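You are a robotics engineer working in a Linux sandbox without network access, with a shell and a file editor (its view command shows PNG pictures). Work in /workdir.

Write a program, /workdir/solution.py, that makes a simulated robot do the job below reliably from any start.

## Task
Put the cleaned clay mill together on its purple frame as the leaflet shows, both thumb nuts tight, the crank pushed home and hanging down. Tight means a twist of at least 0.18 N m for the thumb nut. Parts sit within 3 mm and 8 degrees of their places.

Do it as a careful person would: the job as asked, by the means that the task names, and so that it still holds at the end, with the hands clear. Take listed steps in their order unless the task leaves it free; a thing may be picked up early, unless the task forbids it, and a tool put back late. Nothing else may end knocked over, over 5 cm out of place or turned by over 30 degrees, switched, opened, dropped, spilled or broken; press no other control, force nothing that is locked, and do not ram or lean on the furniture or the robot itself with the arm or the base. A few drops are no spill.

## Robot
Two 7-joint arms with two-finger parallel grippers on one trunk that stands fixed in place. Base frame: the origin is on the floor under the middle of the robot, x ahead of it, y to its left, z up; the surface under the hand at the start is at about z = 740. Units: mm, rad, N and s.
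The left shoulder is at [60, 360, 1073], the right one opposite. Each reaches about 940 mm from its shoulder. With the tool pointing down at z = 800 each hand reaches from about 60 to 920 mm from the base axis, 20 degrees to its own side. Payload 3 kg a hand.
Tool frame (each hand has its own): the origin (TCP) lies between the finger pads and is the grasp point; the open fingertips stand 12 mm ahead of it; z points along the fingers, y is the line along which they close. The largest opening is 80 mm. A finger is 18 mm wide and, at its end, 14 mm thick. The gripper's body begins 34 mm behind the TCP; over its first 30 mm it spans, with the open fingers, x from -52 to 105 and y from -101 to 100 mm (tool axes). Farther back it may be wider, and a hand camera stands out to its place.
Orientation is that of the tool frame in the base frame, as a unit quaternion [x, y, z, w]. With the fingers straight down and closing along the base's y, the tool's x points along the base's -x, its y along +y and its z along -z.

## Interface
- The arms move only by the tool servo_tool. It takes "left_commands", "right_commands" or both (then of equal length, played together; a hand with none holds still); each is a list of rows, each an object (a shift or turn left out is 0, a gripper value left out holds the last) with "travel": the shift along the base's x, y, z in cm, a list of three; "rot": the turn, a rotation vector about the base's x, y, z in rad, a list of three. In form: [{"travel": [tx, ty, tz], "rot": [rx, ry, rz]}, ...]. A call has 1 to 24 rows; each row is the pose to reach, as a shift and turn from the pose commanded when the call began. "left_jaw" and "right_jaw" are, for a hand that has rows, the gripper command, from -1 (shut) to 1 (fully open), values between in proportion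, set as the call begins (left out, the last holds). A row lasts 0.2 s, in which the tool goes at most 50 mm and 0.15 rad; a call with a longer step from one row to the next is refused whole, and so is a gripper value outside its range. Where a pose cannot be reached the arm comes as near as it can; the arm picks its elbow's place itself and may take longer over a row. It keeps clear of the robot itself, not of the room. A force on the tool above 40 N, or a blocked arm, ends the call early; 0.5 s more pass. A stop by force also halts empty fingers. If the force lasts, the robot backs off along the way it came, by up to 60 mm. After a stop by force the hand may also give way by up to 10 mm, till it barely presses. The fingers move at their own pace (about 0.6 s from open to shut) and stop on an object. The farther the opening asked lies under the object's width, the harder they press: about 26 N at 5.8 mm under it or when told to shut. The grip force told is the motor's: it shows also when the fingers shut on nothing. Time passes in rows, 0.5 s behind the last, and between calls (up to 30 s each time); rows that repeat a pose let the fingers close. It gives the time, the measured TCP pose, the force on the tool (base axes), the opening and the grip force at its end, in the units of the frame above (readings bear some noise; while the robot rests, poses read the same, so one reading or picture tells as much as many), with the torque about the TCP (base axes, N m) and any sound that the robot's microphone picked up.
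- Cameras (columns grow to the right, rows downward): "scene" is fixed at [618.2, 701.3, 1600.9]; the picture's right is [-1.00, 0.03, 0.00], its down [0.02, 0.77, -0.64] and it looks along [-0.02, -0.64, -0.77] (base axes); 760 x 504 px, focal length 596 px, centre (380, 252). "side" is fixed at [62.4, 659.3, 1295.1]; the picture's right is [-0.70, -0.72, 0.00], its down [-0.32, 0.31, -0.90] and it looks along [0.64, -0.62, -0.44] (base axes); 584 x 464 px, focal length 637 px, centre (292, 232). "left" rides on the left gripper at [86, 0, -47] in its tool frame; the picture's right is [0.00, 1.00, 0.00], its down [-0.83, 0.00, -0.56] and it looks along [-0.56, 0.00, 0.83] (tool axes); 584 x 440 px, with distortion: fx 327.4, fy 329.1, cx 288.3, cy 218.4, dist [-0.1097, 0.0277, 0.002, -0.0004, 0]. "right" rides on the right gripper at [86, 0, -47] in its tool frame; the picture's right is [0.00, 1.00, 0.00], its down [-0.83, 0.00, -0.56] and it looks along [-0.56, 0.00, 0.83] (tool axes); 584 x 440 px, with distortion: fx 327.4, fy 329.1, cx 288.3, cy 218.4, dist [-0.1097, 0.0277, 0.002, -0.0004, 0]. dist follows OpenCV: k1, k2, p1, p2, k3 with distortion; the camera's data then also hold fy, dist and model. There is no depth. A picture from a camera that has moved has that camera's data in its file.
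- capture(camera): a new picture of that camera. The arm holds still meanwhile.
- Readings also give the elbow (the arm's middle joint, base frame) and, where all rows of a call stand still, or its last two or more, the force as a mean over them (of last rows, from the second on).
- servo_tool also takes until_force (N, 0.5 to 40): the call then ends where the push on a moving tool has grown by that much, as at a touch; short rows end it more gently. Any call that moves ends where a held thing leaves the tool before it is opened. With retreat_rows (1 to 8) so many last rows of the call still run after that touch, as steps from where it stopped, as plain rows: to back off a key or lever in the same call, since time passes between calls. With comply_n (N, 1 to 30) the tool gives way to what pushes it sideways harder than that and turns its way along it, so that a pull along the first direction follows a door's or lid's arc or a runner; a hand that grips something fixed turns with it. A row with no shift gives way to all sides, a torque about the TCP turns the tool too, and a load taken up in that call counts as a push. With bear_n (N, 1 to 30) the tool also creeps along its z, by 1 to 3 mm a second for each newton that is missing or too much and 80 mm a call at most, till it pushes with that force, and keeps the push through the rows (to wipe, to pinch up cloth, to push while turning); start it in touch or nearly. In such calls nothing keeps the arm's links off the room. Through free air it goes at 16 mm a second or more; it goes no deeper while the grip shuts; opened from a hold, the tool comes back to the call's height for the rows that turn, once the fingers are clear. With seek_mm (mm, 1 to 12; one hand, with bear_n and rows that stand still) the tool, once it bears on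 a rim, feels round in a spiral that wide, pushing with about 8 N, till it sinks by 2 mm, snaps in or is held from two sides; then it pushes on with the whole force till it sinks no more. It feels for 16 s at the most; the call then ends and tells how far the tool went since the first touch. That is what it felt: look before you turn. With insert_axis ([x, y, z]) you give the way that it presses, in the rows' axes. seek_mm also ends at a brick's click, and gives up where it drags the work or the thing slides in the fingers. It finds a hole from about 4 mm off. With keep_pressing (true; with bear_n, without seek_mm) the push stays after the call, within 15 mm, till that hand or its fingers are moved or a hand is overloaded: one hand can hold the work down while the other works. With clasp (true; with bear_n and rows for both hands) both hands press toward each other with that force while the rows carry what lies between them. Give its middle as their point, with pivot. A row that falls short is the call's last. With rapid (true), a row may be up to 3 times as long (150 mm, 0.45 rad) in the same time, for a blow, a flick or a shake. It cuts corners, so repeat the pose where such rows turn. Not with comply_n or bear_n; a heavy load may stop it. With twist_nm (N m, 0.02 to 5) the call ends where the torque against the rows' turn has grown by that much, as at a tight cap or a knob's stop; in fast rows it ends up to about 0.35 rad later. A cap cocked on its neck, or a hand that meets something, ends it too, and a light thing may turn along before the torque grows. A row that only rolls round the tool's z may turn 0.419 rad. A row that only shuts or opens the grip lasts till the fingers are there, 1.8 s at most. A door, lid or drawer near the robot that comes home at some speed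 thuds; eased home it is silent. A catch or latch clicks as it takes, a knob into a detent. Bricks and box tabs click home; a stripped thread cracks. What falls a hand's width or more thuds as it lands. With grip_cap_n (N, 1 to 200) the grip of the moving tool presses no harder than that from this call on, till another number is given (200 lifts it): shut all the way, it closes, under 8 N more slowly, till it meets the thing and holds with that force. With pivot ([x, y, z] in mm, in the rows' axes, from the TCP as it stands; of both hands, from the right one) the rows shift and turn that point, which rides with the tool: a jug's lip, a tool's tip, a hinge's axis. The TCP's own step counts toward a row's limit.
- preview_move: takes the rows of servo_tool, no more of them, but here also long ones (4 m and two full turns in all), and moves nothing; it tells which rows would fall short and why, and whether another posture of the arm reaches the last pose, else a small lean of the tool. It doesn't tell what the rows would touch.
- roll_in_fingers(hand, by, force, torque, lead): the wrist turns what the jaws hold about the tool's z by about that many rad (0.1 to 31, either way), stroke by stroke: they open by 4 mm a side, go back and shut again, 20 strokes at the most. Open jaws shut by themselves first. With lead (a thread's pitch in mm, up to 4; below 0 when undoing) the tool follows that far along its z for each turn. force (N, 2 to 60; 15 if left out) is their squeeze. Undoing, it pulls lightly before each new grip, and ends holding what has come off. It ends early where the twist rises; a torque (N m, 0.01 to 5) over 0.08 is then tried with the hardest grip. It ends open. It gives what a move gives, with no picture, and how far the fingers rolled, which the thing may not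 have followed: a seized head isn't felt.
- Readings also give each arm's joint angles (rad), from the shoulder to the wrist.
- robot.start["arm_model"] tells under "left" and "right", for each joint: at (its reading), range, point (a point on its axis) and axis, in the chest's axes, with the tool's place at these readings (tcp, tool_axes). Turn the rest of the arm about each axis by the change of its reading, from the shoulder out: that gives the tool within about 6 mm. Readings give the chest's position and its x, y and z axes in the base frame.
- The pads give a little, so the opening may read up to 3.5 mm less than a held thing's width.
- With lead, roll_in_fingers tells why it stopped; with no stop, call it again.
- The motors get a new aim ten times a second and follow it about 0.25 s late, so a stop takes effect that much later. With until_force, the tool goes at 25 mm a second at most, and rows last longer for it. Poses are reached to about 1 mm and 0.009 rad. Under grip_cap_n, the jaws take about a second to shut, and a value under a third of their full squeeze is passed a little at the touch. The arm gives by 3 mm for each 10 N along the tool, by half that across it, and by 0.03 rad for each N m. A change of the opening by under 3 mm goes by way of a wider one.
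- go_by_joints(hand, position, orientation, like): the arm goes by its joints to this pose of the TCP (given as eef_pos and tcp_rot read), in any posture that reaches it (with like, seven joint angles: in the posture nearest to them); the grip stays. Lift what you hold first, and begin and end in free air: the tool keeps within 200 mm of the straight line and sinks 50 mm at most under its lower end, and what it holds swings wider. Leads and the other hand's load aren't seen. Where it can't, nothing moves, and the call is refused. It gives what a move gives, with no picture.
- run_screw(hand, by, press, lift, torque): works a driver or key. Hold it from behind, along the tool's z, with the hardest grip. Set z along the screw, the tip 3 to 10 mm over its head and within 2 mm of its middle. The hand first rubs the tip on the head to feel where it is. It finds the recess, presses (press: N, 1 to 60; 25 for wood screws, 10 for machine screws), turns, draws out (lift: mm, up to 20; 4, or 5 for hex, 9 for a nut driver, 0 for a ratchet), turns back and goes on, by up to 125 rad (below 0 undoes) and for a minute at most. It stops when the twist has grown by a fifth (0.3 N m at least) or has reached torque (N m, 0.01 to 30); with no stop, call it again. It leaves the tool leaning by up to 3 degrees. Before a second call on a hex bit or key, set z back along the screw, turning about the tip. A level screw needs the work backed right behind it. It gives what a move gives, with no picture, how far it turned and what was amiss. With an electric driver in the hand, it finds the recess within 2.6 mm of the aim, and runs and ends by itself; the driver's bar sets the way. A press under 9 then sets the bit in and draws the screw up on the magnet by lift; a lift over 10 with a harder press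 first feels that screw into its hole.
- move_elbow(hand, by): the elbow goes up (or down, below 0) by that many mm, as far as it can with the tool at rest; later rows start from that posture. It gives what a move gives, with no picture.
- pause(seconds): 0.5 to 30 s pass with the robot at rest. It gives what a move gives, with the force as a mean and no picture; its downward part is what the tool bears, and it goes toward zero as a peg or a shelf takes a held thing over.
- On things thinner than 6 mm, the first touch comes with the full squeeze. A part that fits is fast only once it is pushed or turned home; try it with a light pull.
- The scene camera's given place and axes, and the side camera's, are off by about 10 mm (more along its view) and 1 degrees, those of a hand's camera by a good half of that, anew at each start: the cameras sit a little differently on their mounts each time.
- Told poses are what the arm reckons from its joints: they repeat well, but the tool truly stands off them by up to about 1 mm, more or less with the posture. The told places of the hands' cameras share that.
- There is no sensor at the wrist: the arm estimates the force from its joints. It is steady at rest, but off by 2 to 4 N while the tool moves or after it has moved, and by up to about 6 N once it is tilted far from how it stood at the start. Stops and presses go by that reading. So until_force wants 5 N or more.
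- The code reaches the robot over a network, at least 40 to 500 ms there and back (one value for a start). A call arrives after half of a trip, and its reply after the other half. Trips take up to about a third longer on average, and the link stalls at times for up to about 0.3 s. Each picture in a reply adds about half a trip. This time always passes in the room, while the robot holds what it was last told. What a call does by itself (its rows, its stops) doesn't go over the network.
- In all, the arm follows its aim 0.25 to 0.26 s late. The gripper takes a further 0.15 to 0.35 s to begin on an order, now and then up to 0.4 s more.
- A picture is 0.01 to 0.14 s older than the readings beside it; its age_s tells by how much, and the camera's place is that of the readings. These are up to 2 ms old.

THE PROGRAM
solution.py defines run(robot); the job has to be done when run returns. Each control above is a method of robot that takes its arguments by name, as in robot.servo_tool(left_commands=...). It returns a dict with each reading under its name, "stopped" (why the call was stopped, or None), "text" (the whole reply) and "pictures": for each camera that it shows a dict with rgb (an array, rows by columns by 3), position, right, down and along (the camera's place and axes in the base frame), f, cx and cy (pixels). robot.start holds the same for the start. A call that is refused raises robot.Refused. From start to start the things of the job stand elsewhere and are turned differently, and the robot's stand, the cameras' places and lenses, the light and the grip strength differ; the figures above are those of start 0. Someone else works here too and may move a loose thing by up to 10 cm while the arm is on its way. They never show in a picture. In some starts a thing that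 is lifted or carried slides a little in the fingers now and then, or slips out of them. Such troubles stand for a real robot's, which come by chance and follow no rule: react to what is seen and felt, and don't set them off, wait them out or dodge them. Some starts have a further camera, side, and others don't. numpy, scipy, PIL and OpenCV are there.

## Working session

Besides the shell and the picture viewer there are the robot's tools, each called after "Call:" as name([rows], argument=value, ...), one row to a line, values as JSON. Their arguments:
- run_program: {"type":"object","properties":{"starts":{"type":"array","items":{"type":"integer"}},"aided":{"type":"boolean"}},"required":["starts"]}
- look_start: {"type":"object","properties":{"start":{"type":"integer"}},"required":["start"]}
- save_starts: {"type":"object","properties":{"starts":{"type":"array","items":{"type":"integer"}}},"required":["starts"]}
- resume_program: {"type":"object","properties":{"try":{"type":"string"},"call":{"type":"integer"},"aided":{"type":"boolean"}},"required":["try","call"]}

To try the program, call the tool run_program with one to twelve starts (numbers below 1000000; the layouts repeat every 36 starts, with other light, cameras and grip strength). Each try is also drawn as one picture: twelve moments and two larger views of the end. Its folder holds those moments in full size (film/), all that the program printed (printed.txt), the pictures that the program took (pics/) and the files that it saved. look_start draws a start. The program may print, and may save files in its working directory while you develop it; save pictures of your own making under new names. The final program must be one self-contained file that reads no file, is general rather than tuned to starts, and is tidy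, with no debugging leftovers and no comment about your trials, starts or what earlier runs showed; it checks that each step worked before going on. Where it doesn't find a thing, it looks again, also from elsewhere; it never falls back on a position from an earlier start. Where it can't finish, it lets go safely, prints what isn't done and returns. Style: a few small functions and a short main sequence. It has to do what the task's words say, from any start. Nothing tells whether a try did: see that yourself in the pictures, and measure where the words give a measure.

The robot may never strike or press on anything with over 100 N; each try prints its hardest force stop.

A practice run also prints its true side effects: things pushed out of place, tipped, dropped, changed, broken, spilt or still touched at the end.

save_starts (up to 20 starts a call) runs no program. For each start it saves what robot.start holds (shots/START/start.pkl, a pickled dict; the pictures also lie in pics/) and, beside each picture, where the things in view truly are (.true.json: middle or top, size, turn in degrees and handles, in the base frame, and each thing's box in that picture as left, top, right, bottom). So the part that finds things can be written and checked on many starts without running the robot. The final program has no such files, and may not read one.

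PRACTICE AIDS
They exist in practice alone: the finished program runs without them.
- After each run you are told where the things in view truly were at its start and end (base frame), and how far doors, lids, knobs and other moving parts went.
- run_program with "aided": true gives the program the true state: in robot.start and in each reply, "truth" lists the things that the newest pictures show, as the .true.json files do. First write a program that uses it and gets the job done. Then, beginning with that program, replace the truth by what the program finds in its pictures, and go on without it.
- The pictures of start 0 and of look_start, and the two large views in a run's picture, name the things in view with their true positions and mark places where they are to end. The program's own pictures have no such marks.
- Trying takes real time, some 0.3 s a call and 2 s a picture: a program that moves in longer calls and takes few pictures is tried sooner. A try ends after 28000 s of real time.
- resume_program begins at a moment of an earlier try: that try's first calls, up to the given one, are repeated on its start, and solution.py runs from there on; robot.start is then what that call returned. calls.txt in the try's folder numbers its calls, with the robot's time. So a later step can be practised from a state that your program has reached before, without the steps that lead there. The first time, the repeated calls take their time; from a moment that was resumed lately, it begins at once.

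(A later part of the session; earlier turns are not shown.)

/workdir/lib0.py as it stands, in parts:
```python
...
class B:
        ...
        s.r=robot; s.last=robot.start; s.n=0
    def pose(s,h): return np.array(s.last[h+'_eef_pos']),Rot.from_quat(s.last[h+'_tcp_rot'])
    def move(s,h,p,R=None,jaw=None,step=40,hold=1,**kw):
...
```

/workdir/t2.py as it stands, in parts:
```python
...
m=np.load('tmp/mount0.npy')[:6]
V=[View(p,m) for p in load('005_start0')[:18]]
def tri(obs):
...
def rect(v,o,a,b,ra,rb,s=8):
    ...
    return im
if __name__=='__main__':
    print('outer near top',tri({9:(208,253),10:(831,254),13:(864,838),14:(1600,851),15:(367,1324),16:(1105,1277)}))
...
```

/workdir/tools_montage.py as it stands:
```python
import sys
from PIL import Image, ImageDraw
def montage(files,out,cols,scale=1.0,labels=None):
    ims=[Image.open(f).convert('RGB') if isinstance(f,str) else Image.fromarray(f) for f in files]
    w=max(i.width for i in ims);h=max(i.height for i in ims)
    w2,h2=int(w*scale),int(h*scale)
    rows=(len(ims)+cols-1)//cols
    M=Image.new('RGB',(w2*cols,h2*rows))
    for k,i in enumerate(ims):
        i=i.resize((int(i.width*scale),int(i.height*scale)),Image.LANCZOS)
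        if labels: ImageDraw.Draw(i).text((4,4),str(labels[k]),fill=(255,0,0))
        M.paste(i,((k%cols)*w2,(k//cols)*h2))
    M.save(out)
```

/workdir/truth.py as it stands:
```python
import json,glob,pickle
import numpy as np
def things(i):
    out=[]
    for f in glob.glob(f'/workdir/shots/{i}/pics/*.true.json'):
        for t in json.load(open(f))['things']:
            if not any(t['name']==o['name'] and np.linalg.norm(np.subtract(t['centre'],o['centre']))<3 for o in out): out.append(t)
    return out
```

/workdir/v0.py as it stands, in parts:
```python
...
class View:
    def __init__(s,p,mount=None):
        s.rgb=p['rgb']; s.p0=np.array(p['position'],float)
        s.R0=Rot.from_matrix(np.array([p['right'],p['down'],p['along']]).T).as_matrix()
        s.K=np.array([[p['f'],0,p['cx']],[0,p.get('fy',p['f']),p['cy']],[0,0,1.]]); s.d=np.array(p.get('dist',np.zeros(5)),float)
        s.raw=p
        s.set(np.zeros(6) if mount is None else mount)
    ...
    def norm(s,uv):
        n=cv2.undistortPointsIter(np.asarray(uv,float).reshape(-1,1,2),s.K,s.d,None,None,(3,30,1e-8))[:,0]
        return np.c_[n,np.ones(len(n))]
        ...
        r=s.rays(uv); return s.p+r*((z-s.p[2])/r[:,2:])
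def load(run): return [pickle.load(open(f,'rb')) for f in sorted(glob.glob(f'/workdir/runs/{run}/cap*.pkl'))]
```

View /workdir/tmp/a.png

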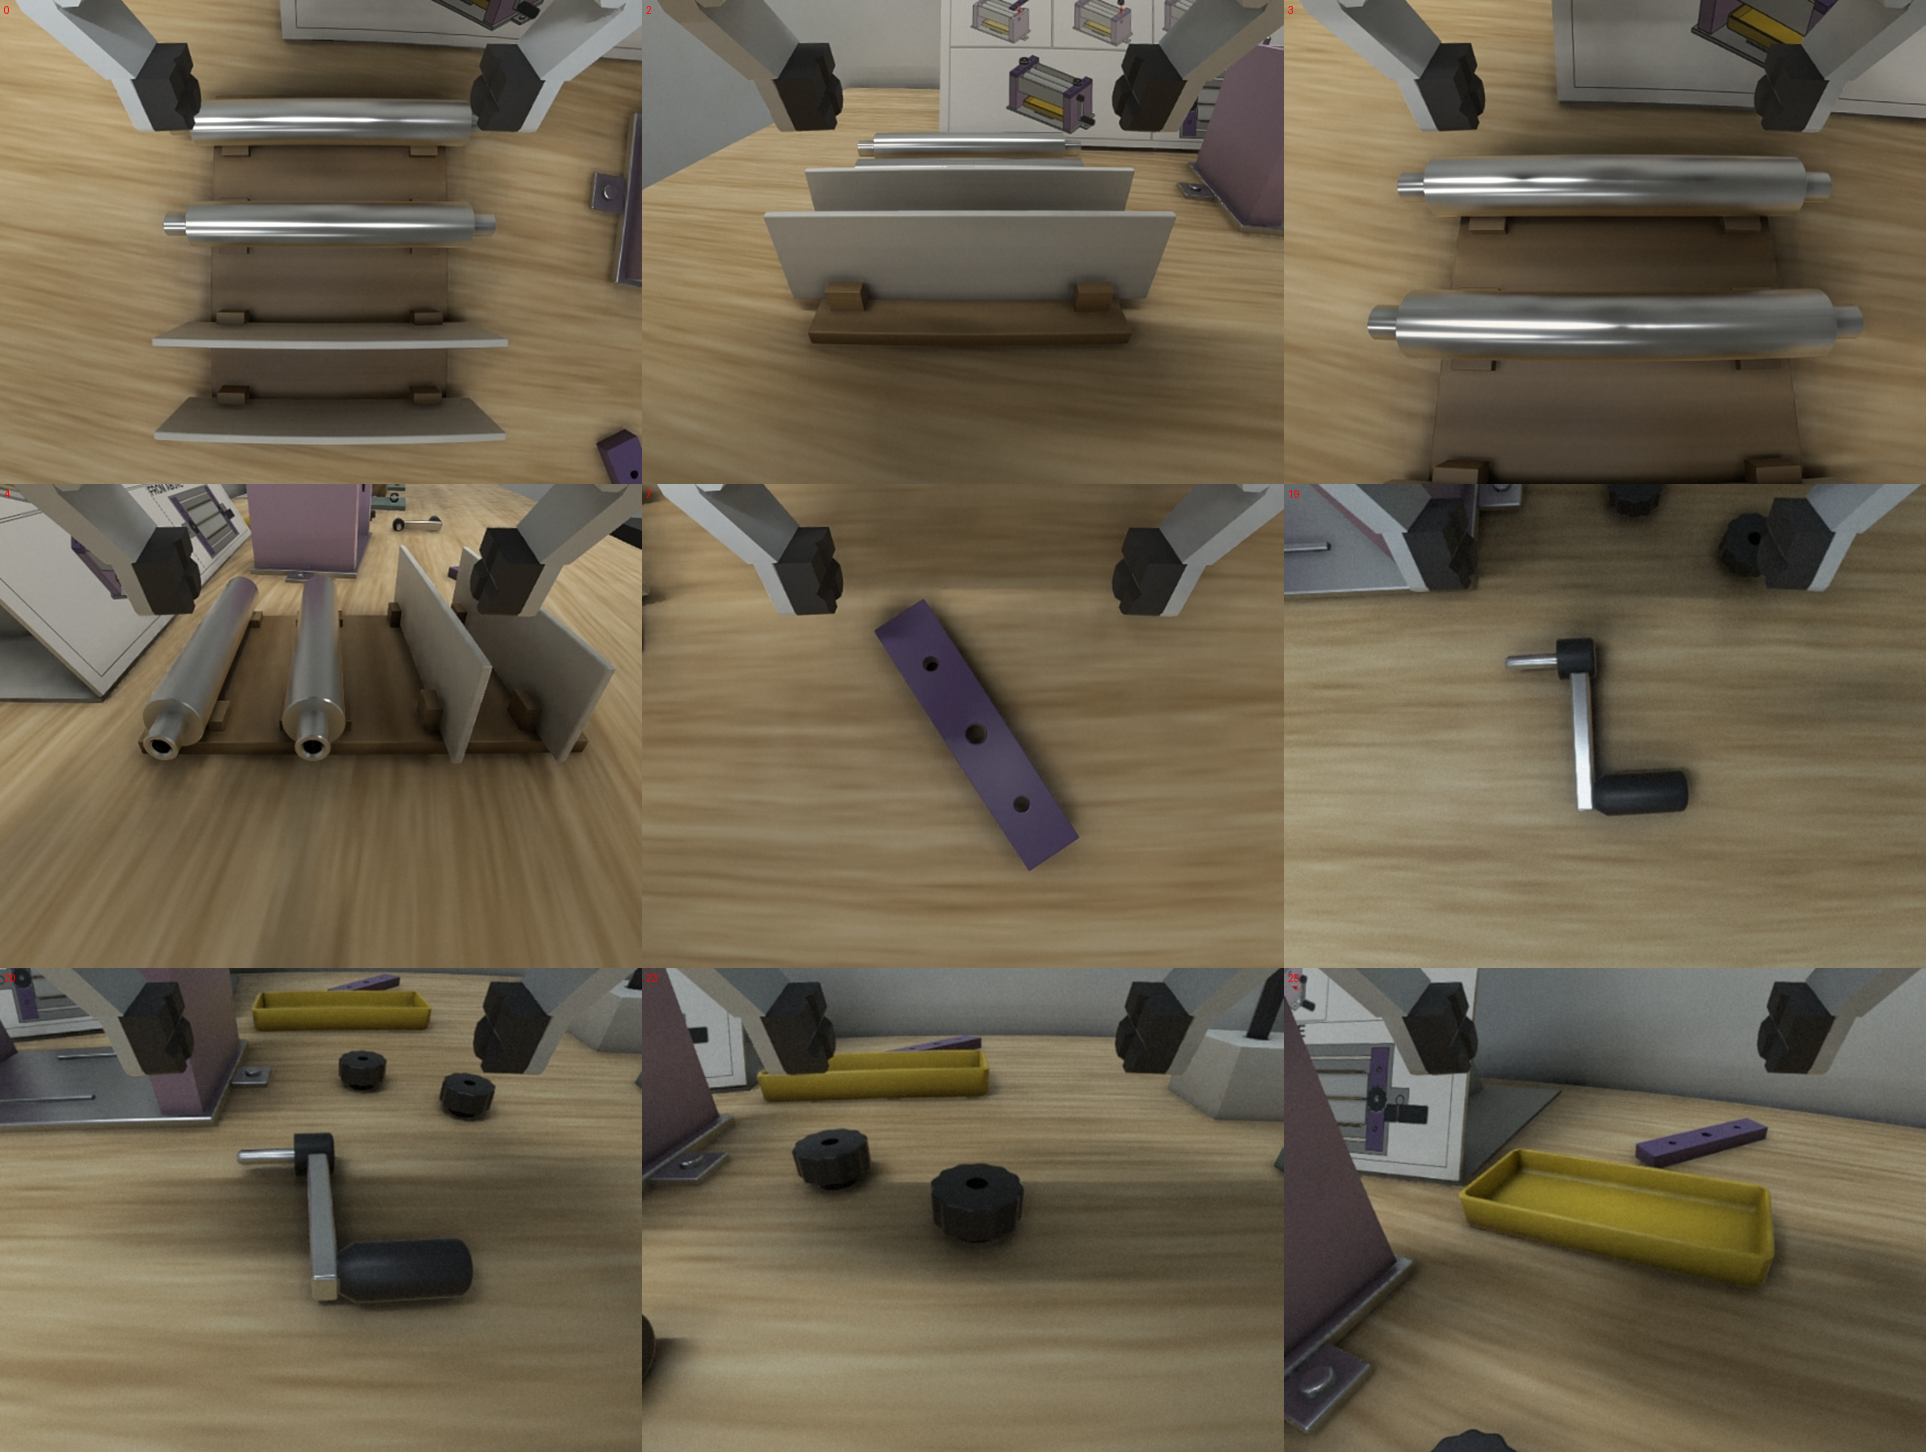

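```bash
mkdir -p /workdir/src && cd /workdir && cat > src/a_geometry.py <<'E'
import itertools

import cv2
import numpy as np
from scipy.spatial.transform import Rotation

X, Y, Z = np.eye(3)


# ---------------------------------------------------------------- poses (4 x 4, mm)

def shift(x=0.0, y=0.0, z=0.0):
    pose = np.eye(4)
    pose[:3, 3] = x, y, z
    return pose


def turn(axis, degrees):
    return twist([0, 0, 0, *(np.radians(degrees) * np.asarray(axis))])


def twist(six):
    """The pose given by a shift and a rotation vector."""
    pose = shift(*six[:3])
    pose[:3, :3] = cv2.Rodrigues(np.array(six[3:], float))[0]
    return pose


def inverse(pose):
    back = np.eye(4)
    back[:3, :3] = pose[:3, :3].T
    back[:3, 3] = -pose[:3, 3] @ pose[:3, :3]
    return back


def apply(pose, points):
    return np.asarray(points, float) @ pose[:3, :3].T + pose[:3, 3]


def unit(vector):
    return vector / (np.linalg.norm(vector, axis=-1, keepdims=True) + 1e-12)


def gap(start, end):
    """The shift and the rotation vector, in base axes, that lead from one pose to another."""
    return end[:3, 3] - start[:3, 3], Rotation.from_matrix(end[:3, :3] @ start[:3, :3].T).as_rotvec()


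# ---------------------------------------------------------------- shapes

def box(x, y, z):
    """A box from three ranges; a single number stands for plus and minus that much."""
    return np.array([sorted(r) if np.ndim(r) else (-r, r) for r in (x, y, z)], float).T


def circle(centre, axis, radius, count):
    """Points on a circle, and their tangents."""
    u = unit(np.cross(axis, X if abs(axis[0]) < 0.9 else Y))
    angles = np.linspace(0, 2 * np.pi, count, endpoint=False)[:, None]
    spokes = np.cos(angles) * u + np.sin(angles) * np.cross(axis, u)
    return centre + radius * spokes, np.cross(axis, spokes)


def along(start, end, pitch):
    count = max(1, int(np.linalg.norm(np.subtract(end, start)) / pitch))
    return start + np.subtract(end, start) * (np.arange(count)[:, None] + 0.5) / count


class Shape:
    """A rigid thing made of boxes and rods (start, end, radius), with rings (centre, normal, radius) on its faces."""

    def __init__(self, boxes=(), rods=(), rings=(), pitch=3.0, sharp=None):
        self.boxes = np.reshape(boxes, (-1, 2, 3))
        self.rods = [(np.array(a, float), np.array(b, float), r) for a, b, r in rods]
        self.rings = [(np.array(c, float), np.array(n, float), r) for c, n, r in rings]
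        self.pitch = pitch
        points, tangents = self._box_edges()
        keep = sharp(points, tangents) if sharp else slice(None)
        self.edges = points[keep], tangents[keep]

    def _box_edges(self):
        points, tangents = [np.zeros((0, 3))], [np.zeros((0, 3))]
        for corners, axis, i, j in itertools.product(self.boxes, range(3), (0, 1), (0, 1)):
            t, u, v = np.roll(np.eye(3), -axis, axis=0)
            foot = corners[i] * u + corners[j] * v
            line = along(foot + corners[0] * t, foot + corners[1] * t, self.pitch)
            around = line[:, None, None] + 0.1 * np.array([u + v, u - v, v - u, -u - v])[:, None]
            filled = ((around > self.boxes[:, 0]) & (around < self.boxes[:, 1])).all(3).any(2).sum(1)
            points.append(line[filled == 1])
            tangents.append(np.tile(t, (len(points[-1]), 1)))
        return np.vstack(points), np.vstack(tangents)

    def hides(self, points, eye, grow=-0.3):
        """Which of the points this shape, grown by so much, covers from the eye."""
        rays = eye - points + 1e-9
        low = (self.boxes[:, 0] - grow - points[:, None]) / rays[:, None]
        high = (self.boxes[:, 1] + grow - points[:, None]) / rays[:, None]
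        enter, leave = np.minimum(low, high).max(2), np.maximum(low, high).min(2)
        hidden = (np.maximum(enter, 0) < np.minimum(leave, 1)).any(1)
        for start, end, radius in self.rods:
            axis, length = unit(end - start), np.linalg.norm(end - start)
            height, climb = (points - start) @ axis, rays @ axis
            off, drift = points - start - np.outer(height, axis), rays - np.outer(climb, axis)
            a, b = (drift ** 2).sum(1), (off * drift).sum(1)
            root = np.sqrt(np.maximum(b * b - a * ((off ** 2).sum(1) - (radius + grow) ** 2), 0))
            caps = np.array([-grow - height, length + grow - height]) / climb
            enter = np.maximum((-b - root) / a, caps.min(0))
            leave = np.minimum((-b + root) / a, caps.max(0))
            hidden |= np.maximum(enter, 0) < np.minimum(leave, 1)
        return hidden

    def outline(self, eye):
        """Points and tangents of the edges that show from the eye."""
        pieces = [self.edges]
        for start, end, radius in self.rods:
            axis = unit(end - start)
            pieces += [circle(cap, axis, radius, max(12, int(6.3 * radius / self.pitch))) for cap in (start, end)]
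            out = eye - start - axis * ((eye - start) @ axis)
            near = radius / np.linalg.norm(out)
            for side in (-1, 1) if near < 1 else ():
                rim = radius * (near * unit(out) + side * np.sqrt(1 - near ** 2) * np.cross(axis, unit(out)))
                line = along(start + rim, end + rim, self.pitch)
                pieces.append((line, np.tile(axis, (len(line), 1))))
        pieces += [circle(c, n, r, 12) for c, n, r in self.rings if unit(eye - c) @ n > 0.3]
        points, tangents = (np.vstack(p) for p in zip(*pieces))
        seen = ~self.hides(points, eye)
        return points[seen], tangents[seen]
E
cat > t3.py <<'E'
exec(open('/workdir/src/a_geometry.py').read())
import pickle,glob,time
from scipy.optimize import least_squares
from tools_montage import *
def load(run): return [pickle.load(open(f,'rb')) for f in sorted(glob.glob(f'/workdir/runs/{run}/cap*.pkl'))]
class View:
    def __init__(s,p):
        s.raw=p; s.rgb=p['rgb']
        s.told=shift(*p['position']); s.told[:3,:3]=Rotation.from_matrix(np.transpose([p['right'],p['down'],p['along']])).as_matrix()
        s.f=np.array([p['f'],p.get('fy',p['f'])]); s.c=np.array([p['cx'],p['cy']]); s.dist=p.get('dist',np.zeros(5))
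        y=cv2.GaussianBlur(s.rgb.astype(np.float32),(0,0),0.6)@np.array([[.299,.587,.114],[-.169,-.331,.5],[.5,-.419,-.081]],np.float32).T
        s.tone=y*np.float32([1,1.5,1.5])
    def pixels(s,c):
        z=np.maximum(c[...,2],1e-3); x=np.clip(c[...,0]/z,-2,2); y=np.clip(c[...,1]/z,-2,2)
        r=x*x+y*y; k1,k2,p1,p2,k3=s.dist
        g=1+r*(k1+r*(k2+r*k3))
        return np.stack([x*g+2*p1*x*y+p2*(r+2*x*x),y*g+p1*(r+2*y*y)+2*p2*x*y],-1)*s.f+s.c
    def edges(s,uv,n,reach):
        st=np.arange(-reach-1.5,reach+1.6,0.5); t=n[:,::-1]*[1,-1]
        prof=0
        for a in (-1.5,0,1.5):
            q=(uv[:,None]+a*t[:,None]+st[:,None]*n[:,None]).astype(np.float32)
            prof=prof+cv2.remap(s.tone,q[...,0],q[...,1],cv2.INTER_CUBIC,borderMode=cv2.BORDER_REPLICATE)/3
        g=np.linalg.norm(prof[:,2:]-prof[:,:-2],axis=2); st=st[2:-2]
        l,m,r=g[:,:-2],g[:,1:-1],g[:,2:]
        peak=(m>l)&(m>=r)
        k=(peak*m*np.exp(-0.7*(st/reach)**2)).argmax(1); i=np.arange(len(k))
        l,m,r=l[i,k],m[i,k],r[i,k]
        off=st[k]+0.25*(r-l)/np.maximum(2*m-l-r,1e-6)*peak[i,k]
        return off,np.clip((m-1.5)/6,0,1)*peak[i,k]
def measure(v,shape,T,reach,mask=True):
    P,Tn=shape.outline(inverse(T)[:3,3])
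    uv=v.pixels(apply(T,P)); d=v.pixels(apply(T,P+0.1*Tn))-uv
    ok=(uv>4).all(1)&(uv<[579,435]).all(1)&(np.linalg.norm(d,axis=1)>0.02)
    if mask: ok&=~((uv[:,1]>310)&(np.abs(uv[:,0]-290)>100))
    n=unit(d[ok])[:,::-1]*[1,-1]
    if not ok.any(): return P[ok],n,np.zeros(0),np.zeros(0),np.zeros(0)
    off,w=v.edges(uv[ok],n,reach)
    return P[ok],n,(uv[ok]*n).sum(1)+off,w,off
def draw(v,shape,T,s=2,reach=2,mask=True):
    im=cv2.resize((255*(v.rgb/255.)**.7).astype(np.uint8),None,fx=s,fy=s,interpolation=cv2.INTER_CUBIC)
    P,n,d,w,off=measure(v,shape,T,reach,mask)
    for (x,y),o,ww in zip(v.pixels(apply(T,P)),off,w):
        cv2.circle(im,(int(((x+.5)*s-.5)*8),int(((y+.5)*s-.5)*8)),8,(0,255,0) if abs(o)<0.6 and ww>.3 else (255,0,0),-1,cv2.LINE_AA,3)
    return im[::-1,::-1].copy()
def frame_shape(H=104.7):
    B=[]
    for s in (-1,1):
        B.append(box(7,(77*s,99*s),(5,H)))
        for t in (-1,1):
            for a,b in ((20,39.7),(44.3,52)): B.append(box((a*t,b*t),(77*s,99*s),(5,H)))
            for a,b,back,floor in ((7,20,91,83.5),(39.7,44.3,85,59.5)):
                B.append(box((a*t,b*t),(back*s,99*s),(5,H))); B.append(box((a*t,b*t),(77*s,back*s),(5,floor)))
    B.append(box(54,104,(0,5)))
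    return Shape(B,sharp=lambda p,t:(p[:,2]>6)&~((p[:,2]>H-6)&(abs(p[:,0])<50)&(t[:,0]==0)))
if __name__=='__main__':
    FR=frame_shape()
    VR=[View(p) for p in load('005_start0')[:18]]; VL=[View(p) for p in load('006_start0')[9:15]]
    def calib(V,x,dims=False,dc=False):
        def Ts(x): return [inverse(v.told@twist(x[:6]))@shift(*x[6:9])@twist([0,0,0,*x[9:12]]) for v in V]
        for reach in (14,10,6,4,2,2):
            M=[measure(v,FR,T,reach) for v,T in zip(V,Ts(x))]
            def res(x): return np.concatenate([((v.pixels(apply(T,m[0]))*m[1]).sum(1)-m[2])*m[3] for v,T,m in zip(V,Ts(x),M)]+[x[9:11]*1e2])
            x=least_squares(res,x,loss='cauchy',f_scale=reach/5,x_scale=[1,1,1,.003,.003,.003]*2,max_nfev=10).x
        print(x[:3].round(2),np.degrees(x[3:6]).round(3),x[6:9].round(2),np.degrees(x[9:]).round(2),np.median(np.abs(res(x))).round(3))
        if dims:
            vals=[sorted({round(abs(c),2) for c in FR.boxes[:-1,:,k].ravel()}) for k in range(3)]
            keys=[(k,c) for k in range(3) for c in vals[k] if (k,c) not in[(2,5),(2,104.7)]]
            def res2(y):
                out=[]
                for v,T,m in zip(V,Ts(y),M):
                    P=m[0].copy()
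                    for (k,c),d in zip(keys,y[14:]): P[:,k]+=np.sign(m[0][:,k])*(np.abs(np.abs(m[0][:,k])-c)<1e-3)*d
                    out.append((((v.pixels(apply(T,P))+y[12:14])*m[1]).sum(1)-m[2])*m[3])
                return np.concatenate(out)
            y=least_squares(res2,np.r_[x,0,0,np.zeros(len(keys))],loss='cauchy',f_scale=.3,x_scale='jac').x
            print(y[:3].round(2),np.degrees(y[3:6]).round(3),y[6:9].round(2),np.degrees(y[9:12]).round(2),'dc',y[12:14].round(2),np.median(np.abs(res2(y))).round(3))
            print([('xyz'[k],float(c),round(float(c+d),2)) for (k,c),d in zip(keys,y[14:])])
        return x,Ts(x)
    x0=np.r_[np.zeros(6),705.4,0.2,740,0,0,0]
    xr,T=calib(VR,x0,True)
    montage([draw(VR[k],FR,T[k]) for k in (1,4,7,13)],'tmp/a.png',2,0.8)
    for s in ([0,1,3,4,5,6],[1,4,7],[2,4,6],[1,3,5,7],range(9,18)): calib([VR[k] for k in s],x0)
    print('left'); xl,T=calib(VL,x0,True)
    for s in ([1,3,5],[0,2,3,5]): calib([VL[k] for k in s],x0)
    np.save('tmp/cal0.npy',[xl,xr])
E
python3 t3.py
```

```text
[ 1.91 -3.94  1.25] [-0.154  0.363  0.076] [705.56  -0.   740.75] [-0.03  0.06 -0.03] 0.225
[ 1.95 -4.12  1.47] [-0.087  0.343  0.057] [7.0553e+02 2.0000e-02 7.4082e+02] [ 0.02  0.04 -0.02] dc [-0.13 -0.69] 0.189
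[('x', 7.0, 6.69), ('x', 20.0, 20.29), ('x', 39.7, 39.72), ('x', 44.3, 44.12), ('x', 52.0, 51.89), ('y', 77.0, 76.84), ('y', 85.0, 84.69), ('y', 91.0, 90.67), ('y', 99.0, 98.93), ('z', 59.5, 59.07), ('z', 83.5, 83.08)]
[ 2.2  -4.12  1.26] [-0.184  0.281  0.27 ] [7.0561e+02 5.0000e-02 7.4065e+02] [ 0.04  0.09 -0.25] 0.188
[ 1.67 -4.15  1.39] [-0.164  0.413 -0.005] [ 7.0569e+02 -1.1000e-01  7.4056e+02] [-0.01  0.03  0.04] 0.152
[ 2.59 -4.05  1.09] [-0.193  0.205  0.212] [ 7.0567e+02 -2.0000e-02  7.4089e+02] [ 0.03  0.04 -0.26] 0.164
[ 1.88 -4.06  1.17] [-0.156  0.356  0.041] [ 7.0559e+02 -9.0000e-02  7.4081e+02] [-0.02  0.05 -0.02] 0.152
[ 2.05 -4.23  1.45] [-0.233  0.342  0.037] [7.0559e+02 1.3000e-01 7.4055e+02] [-0.02  0.03  0.  ] 0.215
left
[ 3.52  1.03 -3.38] [-0.397  0.005  0.077] [7.0470e+02 6.0000e-02 7.4131e+02] [-0.07  0.   -0.16] 0.154
[ 3.5   1.25 -2.74] [-0.387 -0.133  0.147] [7.0467e+02 1.0000e-02 7.4149e+02] [-0.08 -0.01 -0.23] dc [-0.74  0.04] 0.122
[('x', 7.0, 6.67), ('x', 20.0, 20.19), ('x', 39.7, 39.56), ('x', 44.3, 44.0), ('x', 52.0, 51.78), ('y', 77.0, 76.64), ('y', 85.0, 84.57), ('y', 91.0, 90.56), ('y', 99.0, 98.7), ('z', 59.5, 59.07), ('z', 83.5, 83.34)]
[ 3.5   1.02 -3.18] [-0.356 -0.008  0.206] [7.047e+02 9.000e-02 7.411e+02] [-0.03  0.01 -0.29] 0.122
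[ 3.53  1.01 -2.97] [-0.364 -0.007  0.092] [ 7.0464e+02 -1.0000e-02  7.4090e+02] [-0.03  0.03 -0.17] 0.125
```

View /workdir/tmp/a.png

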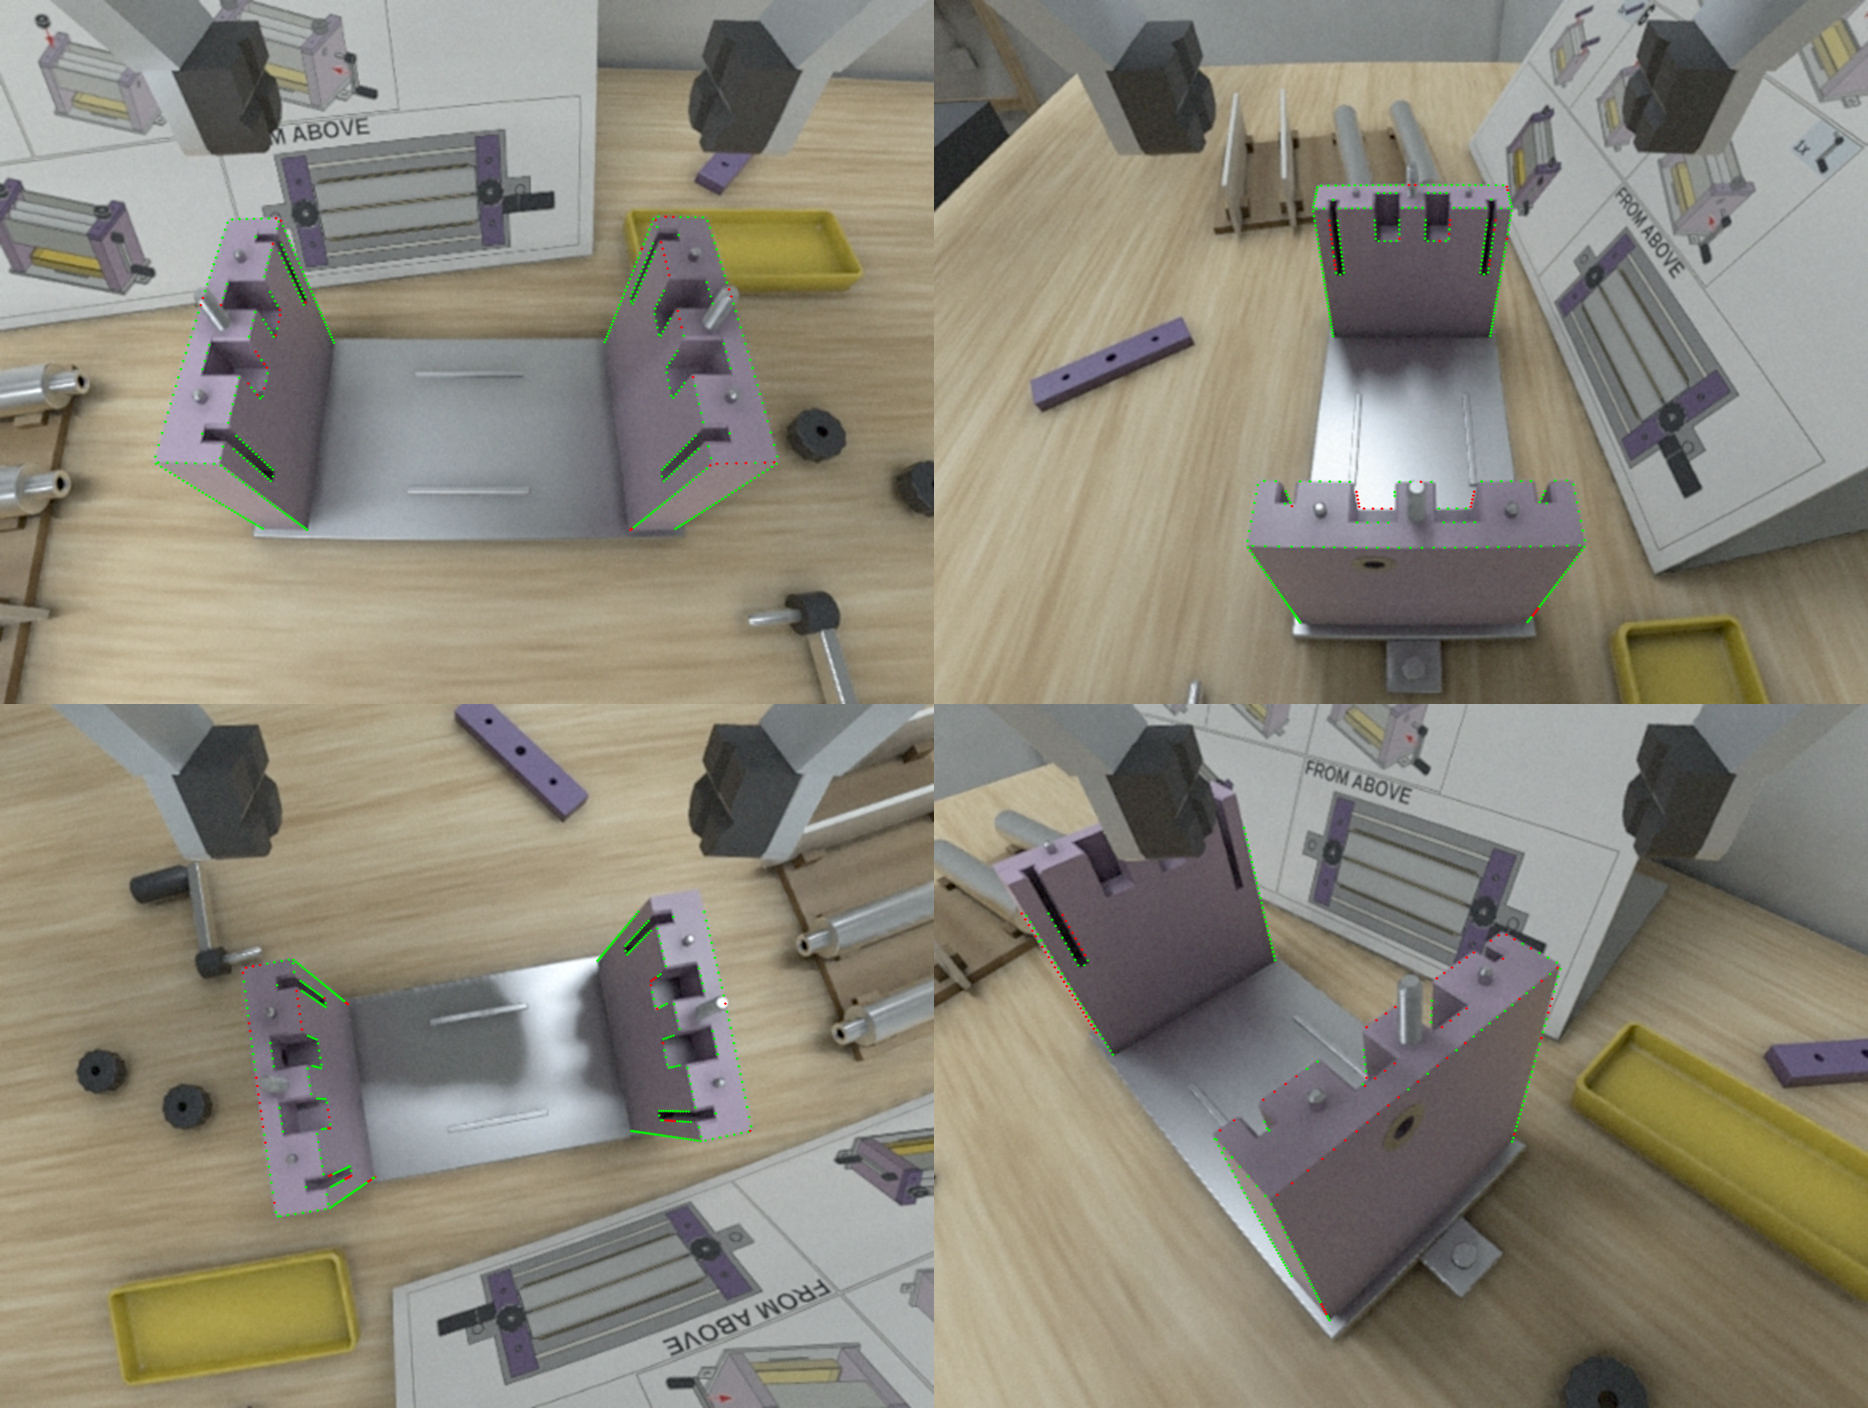

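```bash
cd /workdir && python3 -c "
from t2 import *
xl,xr=np.load('tmp/cal0.npy')
V=[View(p,(xl if p['cam']=='left' else xr)[:6]) for p in load('006_start0')]
def ax(d): d=np.radians(d); return np.array([np.cos(d),np.sin(d),0]),np.array([-np.sin(d),np.cos(d),0])
ims=[rect(V[19],[583,-164,749.5],*ax(3),(-45,45),(-45,45),7),
rect(V[7],[508,57,750.5],*ax(33),(-35,55),(-45,45),7),
rect(V[3],[652,289,763.5],*ax(100),(10,100),(-20,70),7),
rect(V[23],[667,-237,740.5],[0,1,0],[0,0,1],(-22.5,22.5),(-15,30),14),
rect(V[24],[825,-174,758.5],*ax(92),(-80,10),(-45,45),7),
rect(V[4],np.array([652,289,763.5])+90*ax(100)[0],ax(10)[0],[0,0,1],(-22.5,22.5),(-22.5,22.5),14)]
montage(ims,'tmp/a.png',3)
ims=[]
for k in (15,16,17,18,26,27,28,29):
    v=V[k];print(k,v.raw['state'][v.raw['cam']+'_opening']); ims.append((255*(v.rgb[300:][::-1,::-1]/255.)**.6).astype(np.uint8))
montage(ims,'tmp/b.png',2,1.6)
"
```

```text
15 79.9
16 40.0
17 20.0
18 0.0
26 79.9
27 40.0
28 20.0
29 0.0
```

View /workdir/tmp/a.png

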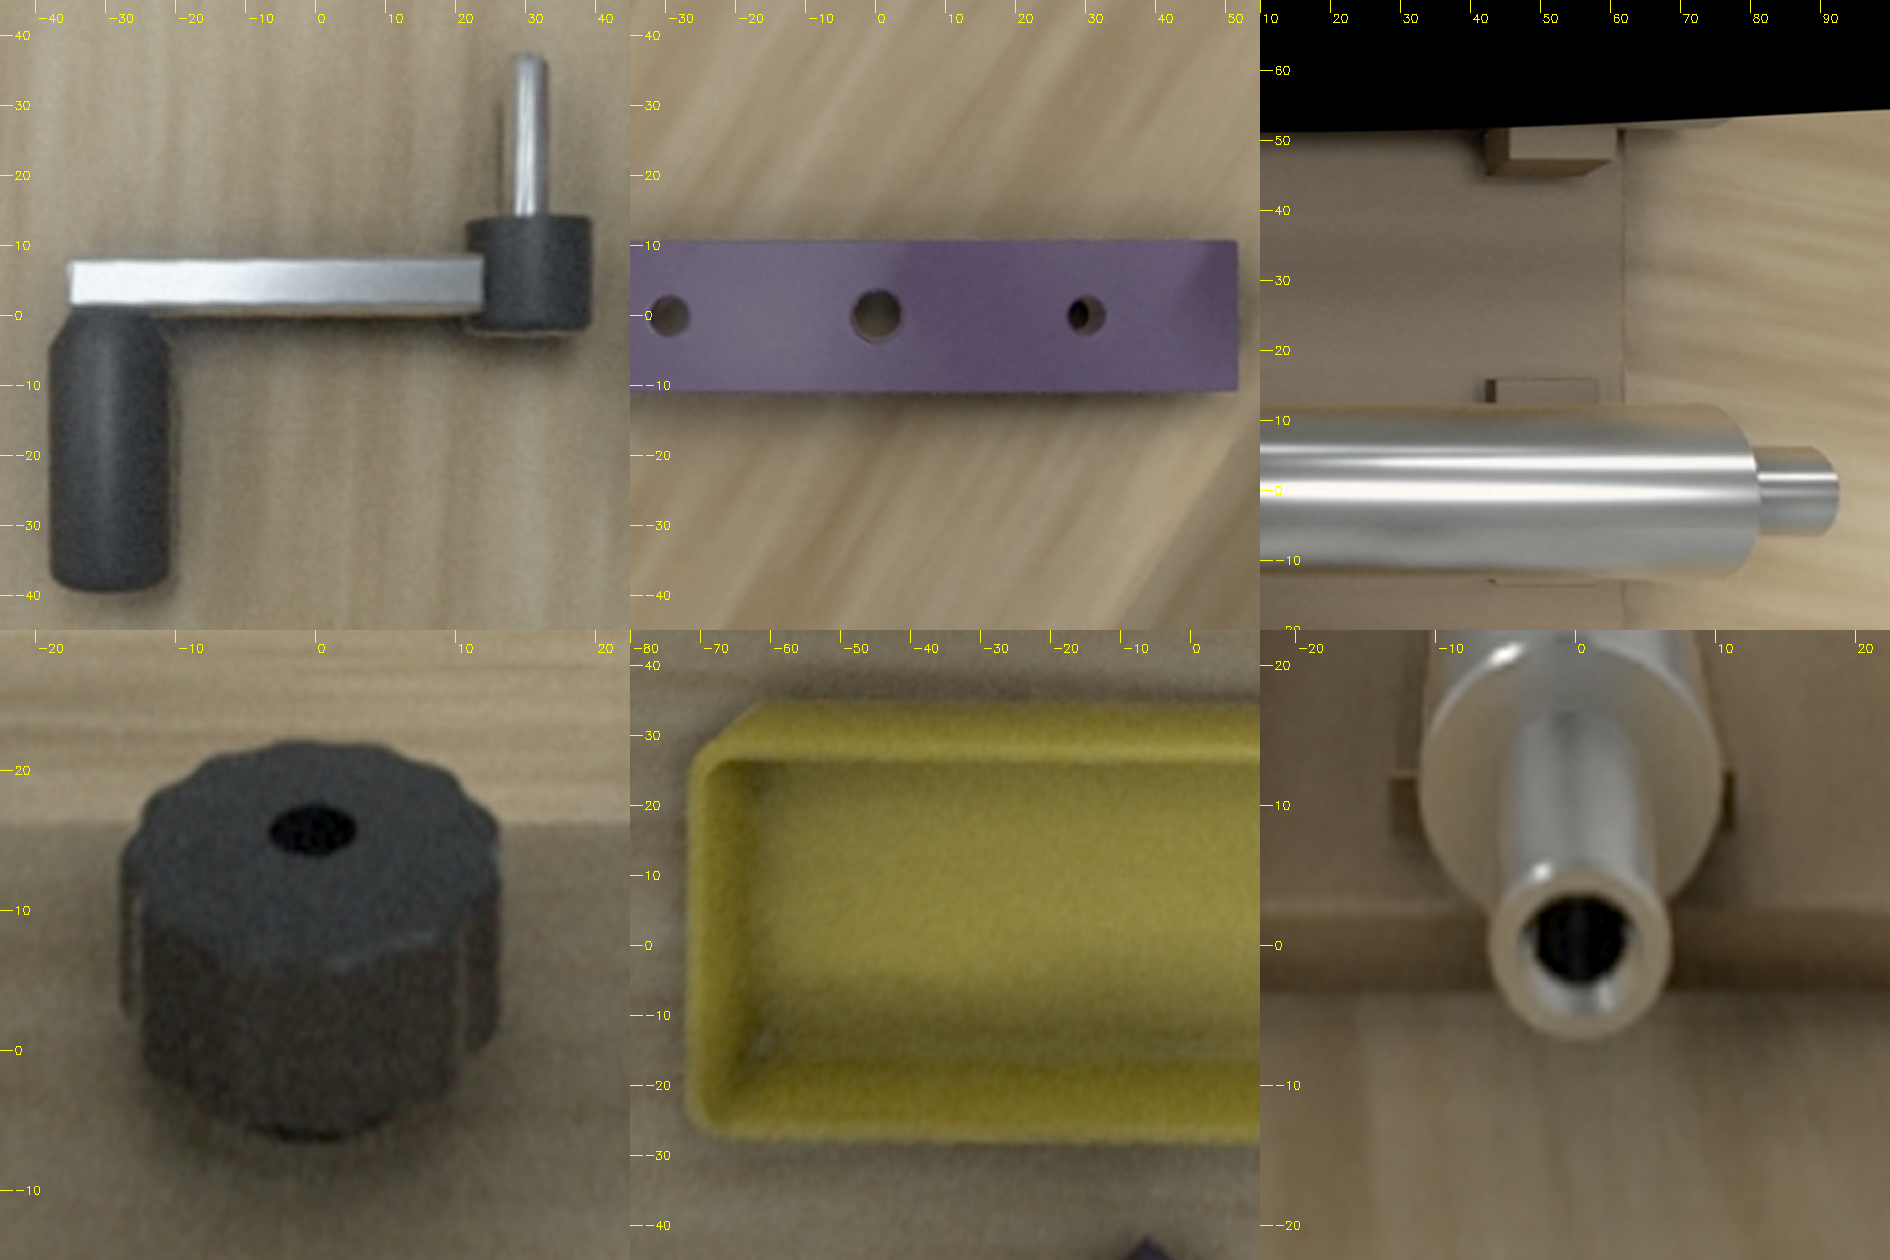

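View /workdir/tmp/b.png

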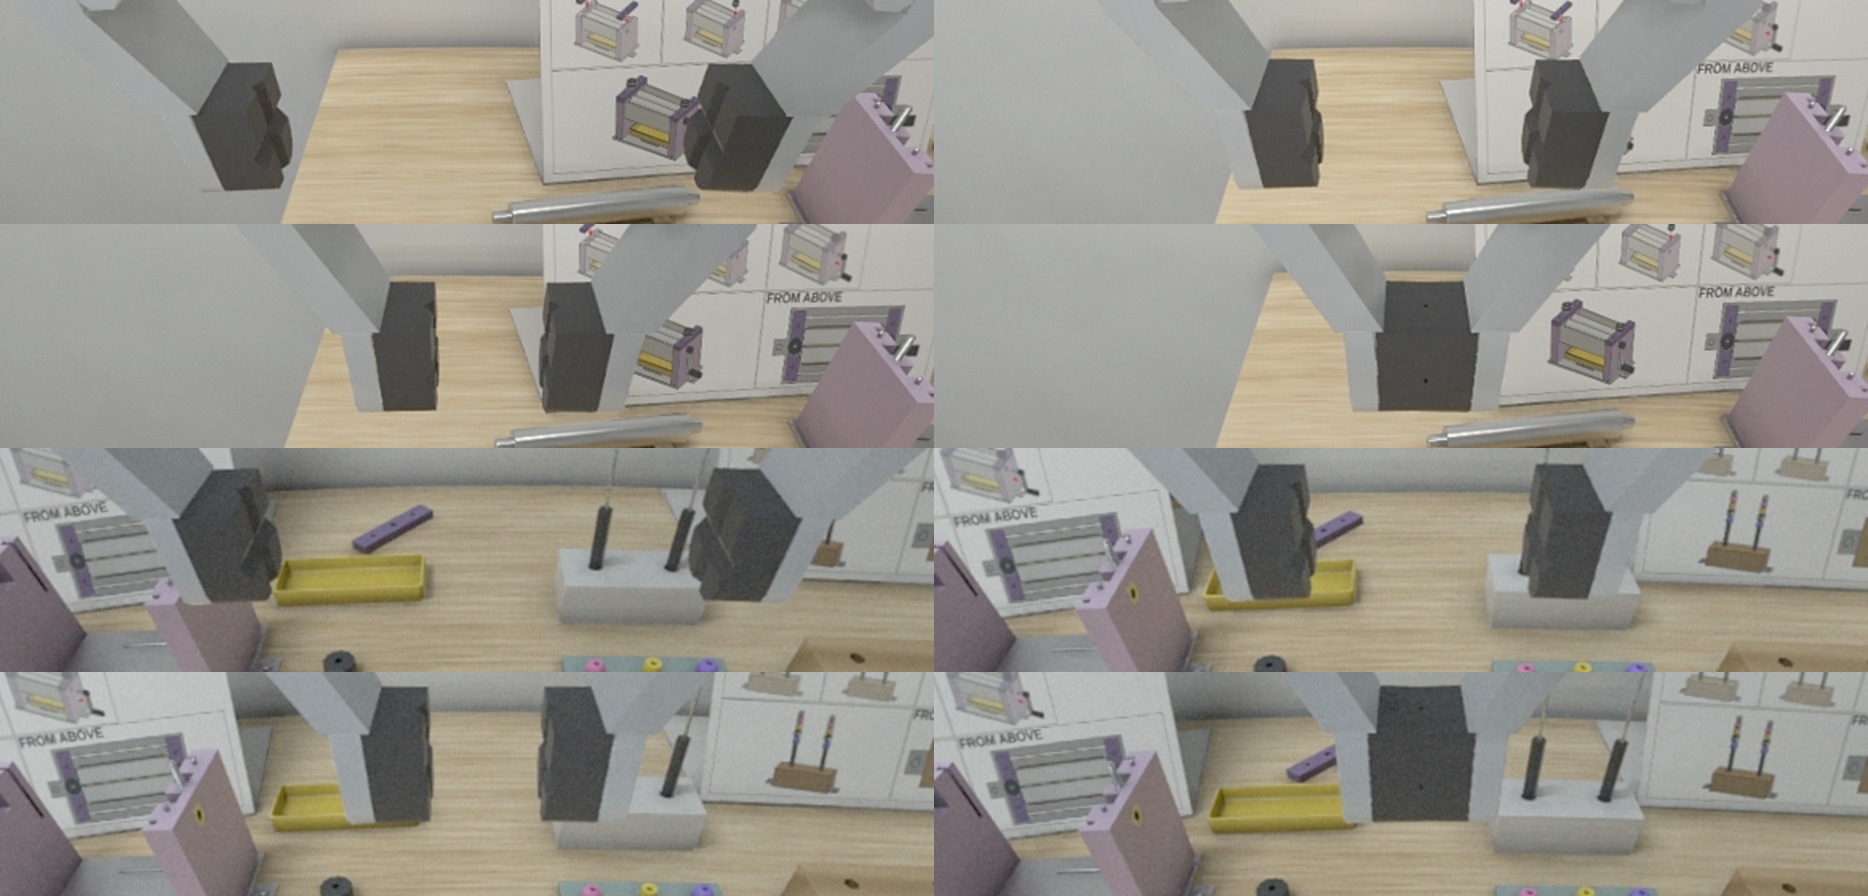

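```bash
cd /workdir && cat > t4.py <<'E'
from t3 import *
np.set_printoptions(suppress=True,linewidth=200,precision=2)
P=load('004_start0')+load('005_start0')+load('006_start0')
AM=pickle.load(open('shots/0/start.pkl','rb'))['arm_model']
def fk(m,q):
    T=np.eye(4)
    for a,p,d in zip(m['axis'],m['point'],np.subtract(q,m['at'])):
        T=T@shift(*p)@twist([0,0,0,*(unit(np.array(a))*d)])@shift(*-np.array(p))
    E=shift(*m['tcp']);E[:3,:3]=np.transpose(m['tool_axes'])
    return shift(0,0,1073)@T@E
for h in ('left','right'):
    Q=[p for p in P if p.get('cam')==h]
    A=[];b=[];rv=[]
    for p in Q:
        v=View(p); s=p['state']; R=Rotation.from_quat(s[h+'_tcp_rot'])
        A.append(np.c_[v.told[:3,:3],np.eye(3)]); b.append(s[h+'_eef_pos']-v.told[:3,3]); rv.append((R.inv()*Rotation.from_matrix(v.told[:3,:3])).as_rotvec())
    x=np.linalg.lstsq(np.vstack(A),np.concatenate(b),rcond=None)[0]
    r=(np.vstack(A)@x-np.concatenate(b)).reshape(-1,3)
    M=Rotation.from_rotvec(np.mean(rv,0))
    print(h,x,'cam in tool',-M.apply(x[:3]),'resid',r.std(0),'rot std mrad',np.std(rv,0)*1e3); print(M.as_matrix()*100)
    for p in Q[::3]:
        v=View(p); s=p['state']; T=fk(AM[h],s[h+'_joint angles'])
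        print(np.array(s[h+'_eef_pos']),s[h+'_eef_pos']-apply(v.told,x[:3]),s[h+'_eef_pos']-T[:3,3],s['chest position'])
E
python3 t4.py
```

```text
left [ 0.13 44.39 87.26 -0.2  -0.74  0.02] cam in tool [ 85.75  -0.14 -47.25] resid [0.15 0.18 0.26] rot std mrad [0.66 0.85 0.93]
[[  0.03 -82.72 -56.19]
 [100.     0.04  -0.01]
 [  0.04 -56.19  82.72]]
[679.9 292.1 868.7] [-0.4  -0.75 -0.36] [0.46 0.38 0.73] [0.2, 0.2, 1073.0]
[705.5 297.2 823.6] [-0.4  -0.65  0.48] [-0.64  0.27 -0.68] [-0.0, 0.1, 1073.0]
[650.6 202.7 850.4] [-0.11 -0.69  0.33] [0.32 1.28 0.14] [0.1, 0.1, 1073.0]
[693.1  27.2 975.4] [-0.11 -0.75  0.09] [0.17 0.03 0.41] [-0.0, 0.2, 1073.0]
[705.2  56.8 967.7] [ 0.09 -0.54  0.12] [ 0.28 -0.25 -0.25] [0.1, 0.1, 1073.0]
[ 450.3  399.9 1000.1] [-0.09 -0.68 -0.06] [0.45 0.12 0.15] [0.1, 0.1, 1073.0]
[ 449.7  399.9 1000. ] [-0.28 -0.83 -0.04] [0.24 0.15 0.48] [0.1, 0.1, 1073.0]
right [ 0.   44.26 87.51 -0.76  0.2   0.47] cam in tool [ 85.79   0.03 -47.51] resid [0.19 0.21 0.19] rot std mrad [0.9  0.96 0.86]
[[ -0.04 -82.72 -56.2 ]
 [100.    -0.03  -0.02]
 [  0.   -56.2   82.72]]
[ 704.6  -75.8 1016. ] [-0.71 -0.17  0.47] [-0.3  -0.48 -0.07] [-0.1, 0.1, 1073.0]
[661.1 -48.7 955.6] [-0.71  0.07  0.33] [-0.    0.4   0.32] [0.1, 0.1, 1073.0]
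[709.8  -9.5 979.7] [-0.83  0.05  0.69] [-0.16  0.43  0.94] [0.1, 0.1, 1073.0]
[704.8 -48.5 909.1] [-0.85 -0.3   0.48] [-0.2  -0.05  0.04] [0.1, 0.1, 1073.0]
[701.3  76.1 922.6] [-0.87  0.42  0.5 ] [ 0.05 -0.32 -0.38] [0.1, 0.1, 1073.0]
[697.3 -89.8 910.5] [-0.57  0.37  0.7 ] [-0.35  0.5  -0.48] [0.1, 0.1, 1073.0]
[ 550.3 -129.5 1100.4] [-0.86  0.25  0.62] [ 0.31 -0.68 -0.63] [0.1, 0.1, 1073.0]
[ 550.5 -129.4 1100.3] [-0.85  0.35  0.63] [-0.    0.38  0.35] [0.1, 0.1, 1073.0]
[ 583.  -162.4  811.1] [-0.8   0.15  0.25] [-0.02  0.26 -0.35] [0.1, 0.1, 1073.0]
[ 817.2 -173.5  851.4] [-0.53 -0.06  0.28] [-0.14  0.27 -0.22] [0.1, 0.0, 1073.0]
[ 449.9 -300.   999.7] [-0.84  0.44  0.44] [-0.12  0.46 -0.11] [0.1, 0.1, 1073.0]
```

```bash
cd /workdir && cat > t5.py <<'E'
from t3 import *
from truth import things
np.set_printoptions(suppress=True,linewidth=200,precision=2)
ims=[]
for i in range(36):
    d=pickle.load(open(f'shots/{i}/start.pkl','rb'))
    ims.append(d['pictures']['right' if i%2 else 'left']['rgb'][::-1,::-1].copy())
    print(i,[(t['centre'][:2],t['yaw']) for t in things(i) if t['name']=='pen blank'],end='; ')
montage(ims,'tmp/a.png',6,0.55,list(range(36)))
E
python3 t5.py
```

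```text
0 [([795.0, -405.0], -90.0)]; 1 []; 2 []; 3 [([795.0, -305.0], -90.0)]; 4 []; 5 []; 6 [([795.0, -405.0], -90.0)]; 7 [([845.0, -405.0], -90.0)]; 8 []; 9 []; 10 []; 11 []; 12 []; 13 []; 14 []; 15 [([795.0, -355.0], -90.0)]; 16 []; 17 [([795.0, -405.0], -90.0)]; 18 [([795.0, -355.0], -90.0)]; 19 []; 20 [([795.0, -355.0], -90.0)]; 21 []; 22 []; 23 [([795.0, -405.0], -90.0)]; 24 []; 25 [([795.0, -405.0], -90.0)]; 26 [([795.0, -405.0], -90.0), ([795.0, -475.0], -90.0)]; 27 [([795.0, -405.0], -90.0)]; 28 []; 29 []; 30 [([795.0, -355.0], -90.0)]; 31 [([795.0, -405.0], -90.0)]; 32 [([795.0, -355.0], -90.0)]; 33 []; 34 []; 35 []; 
```

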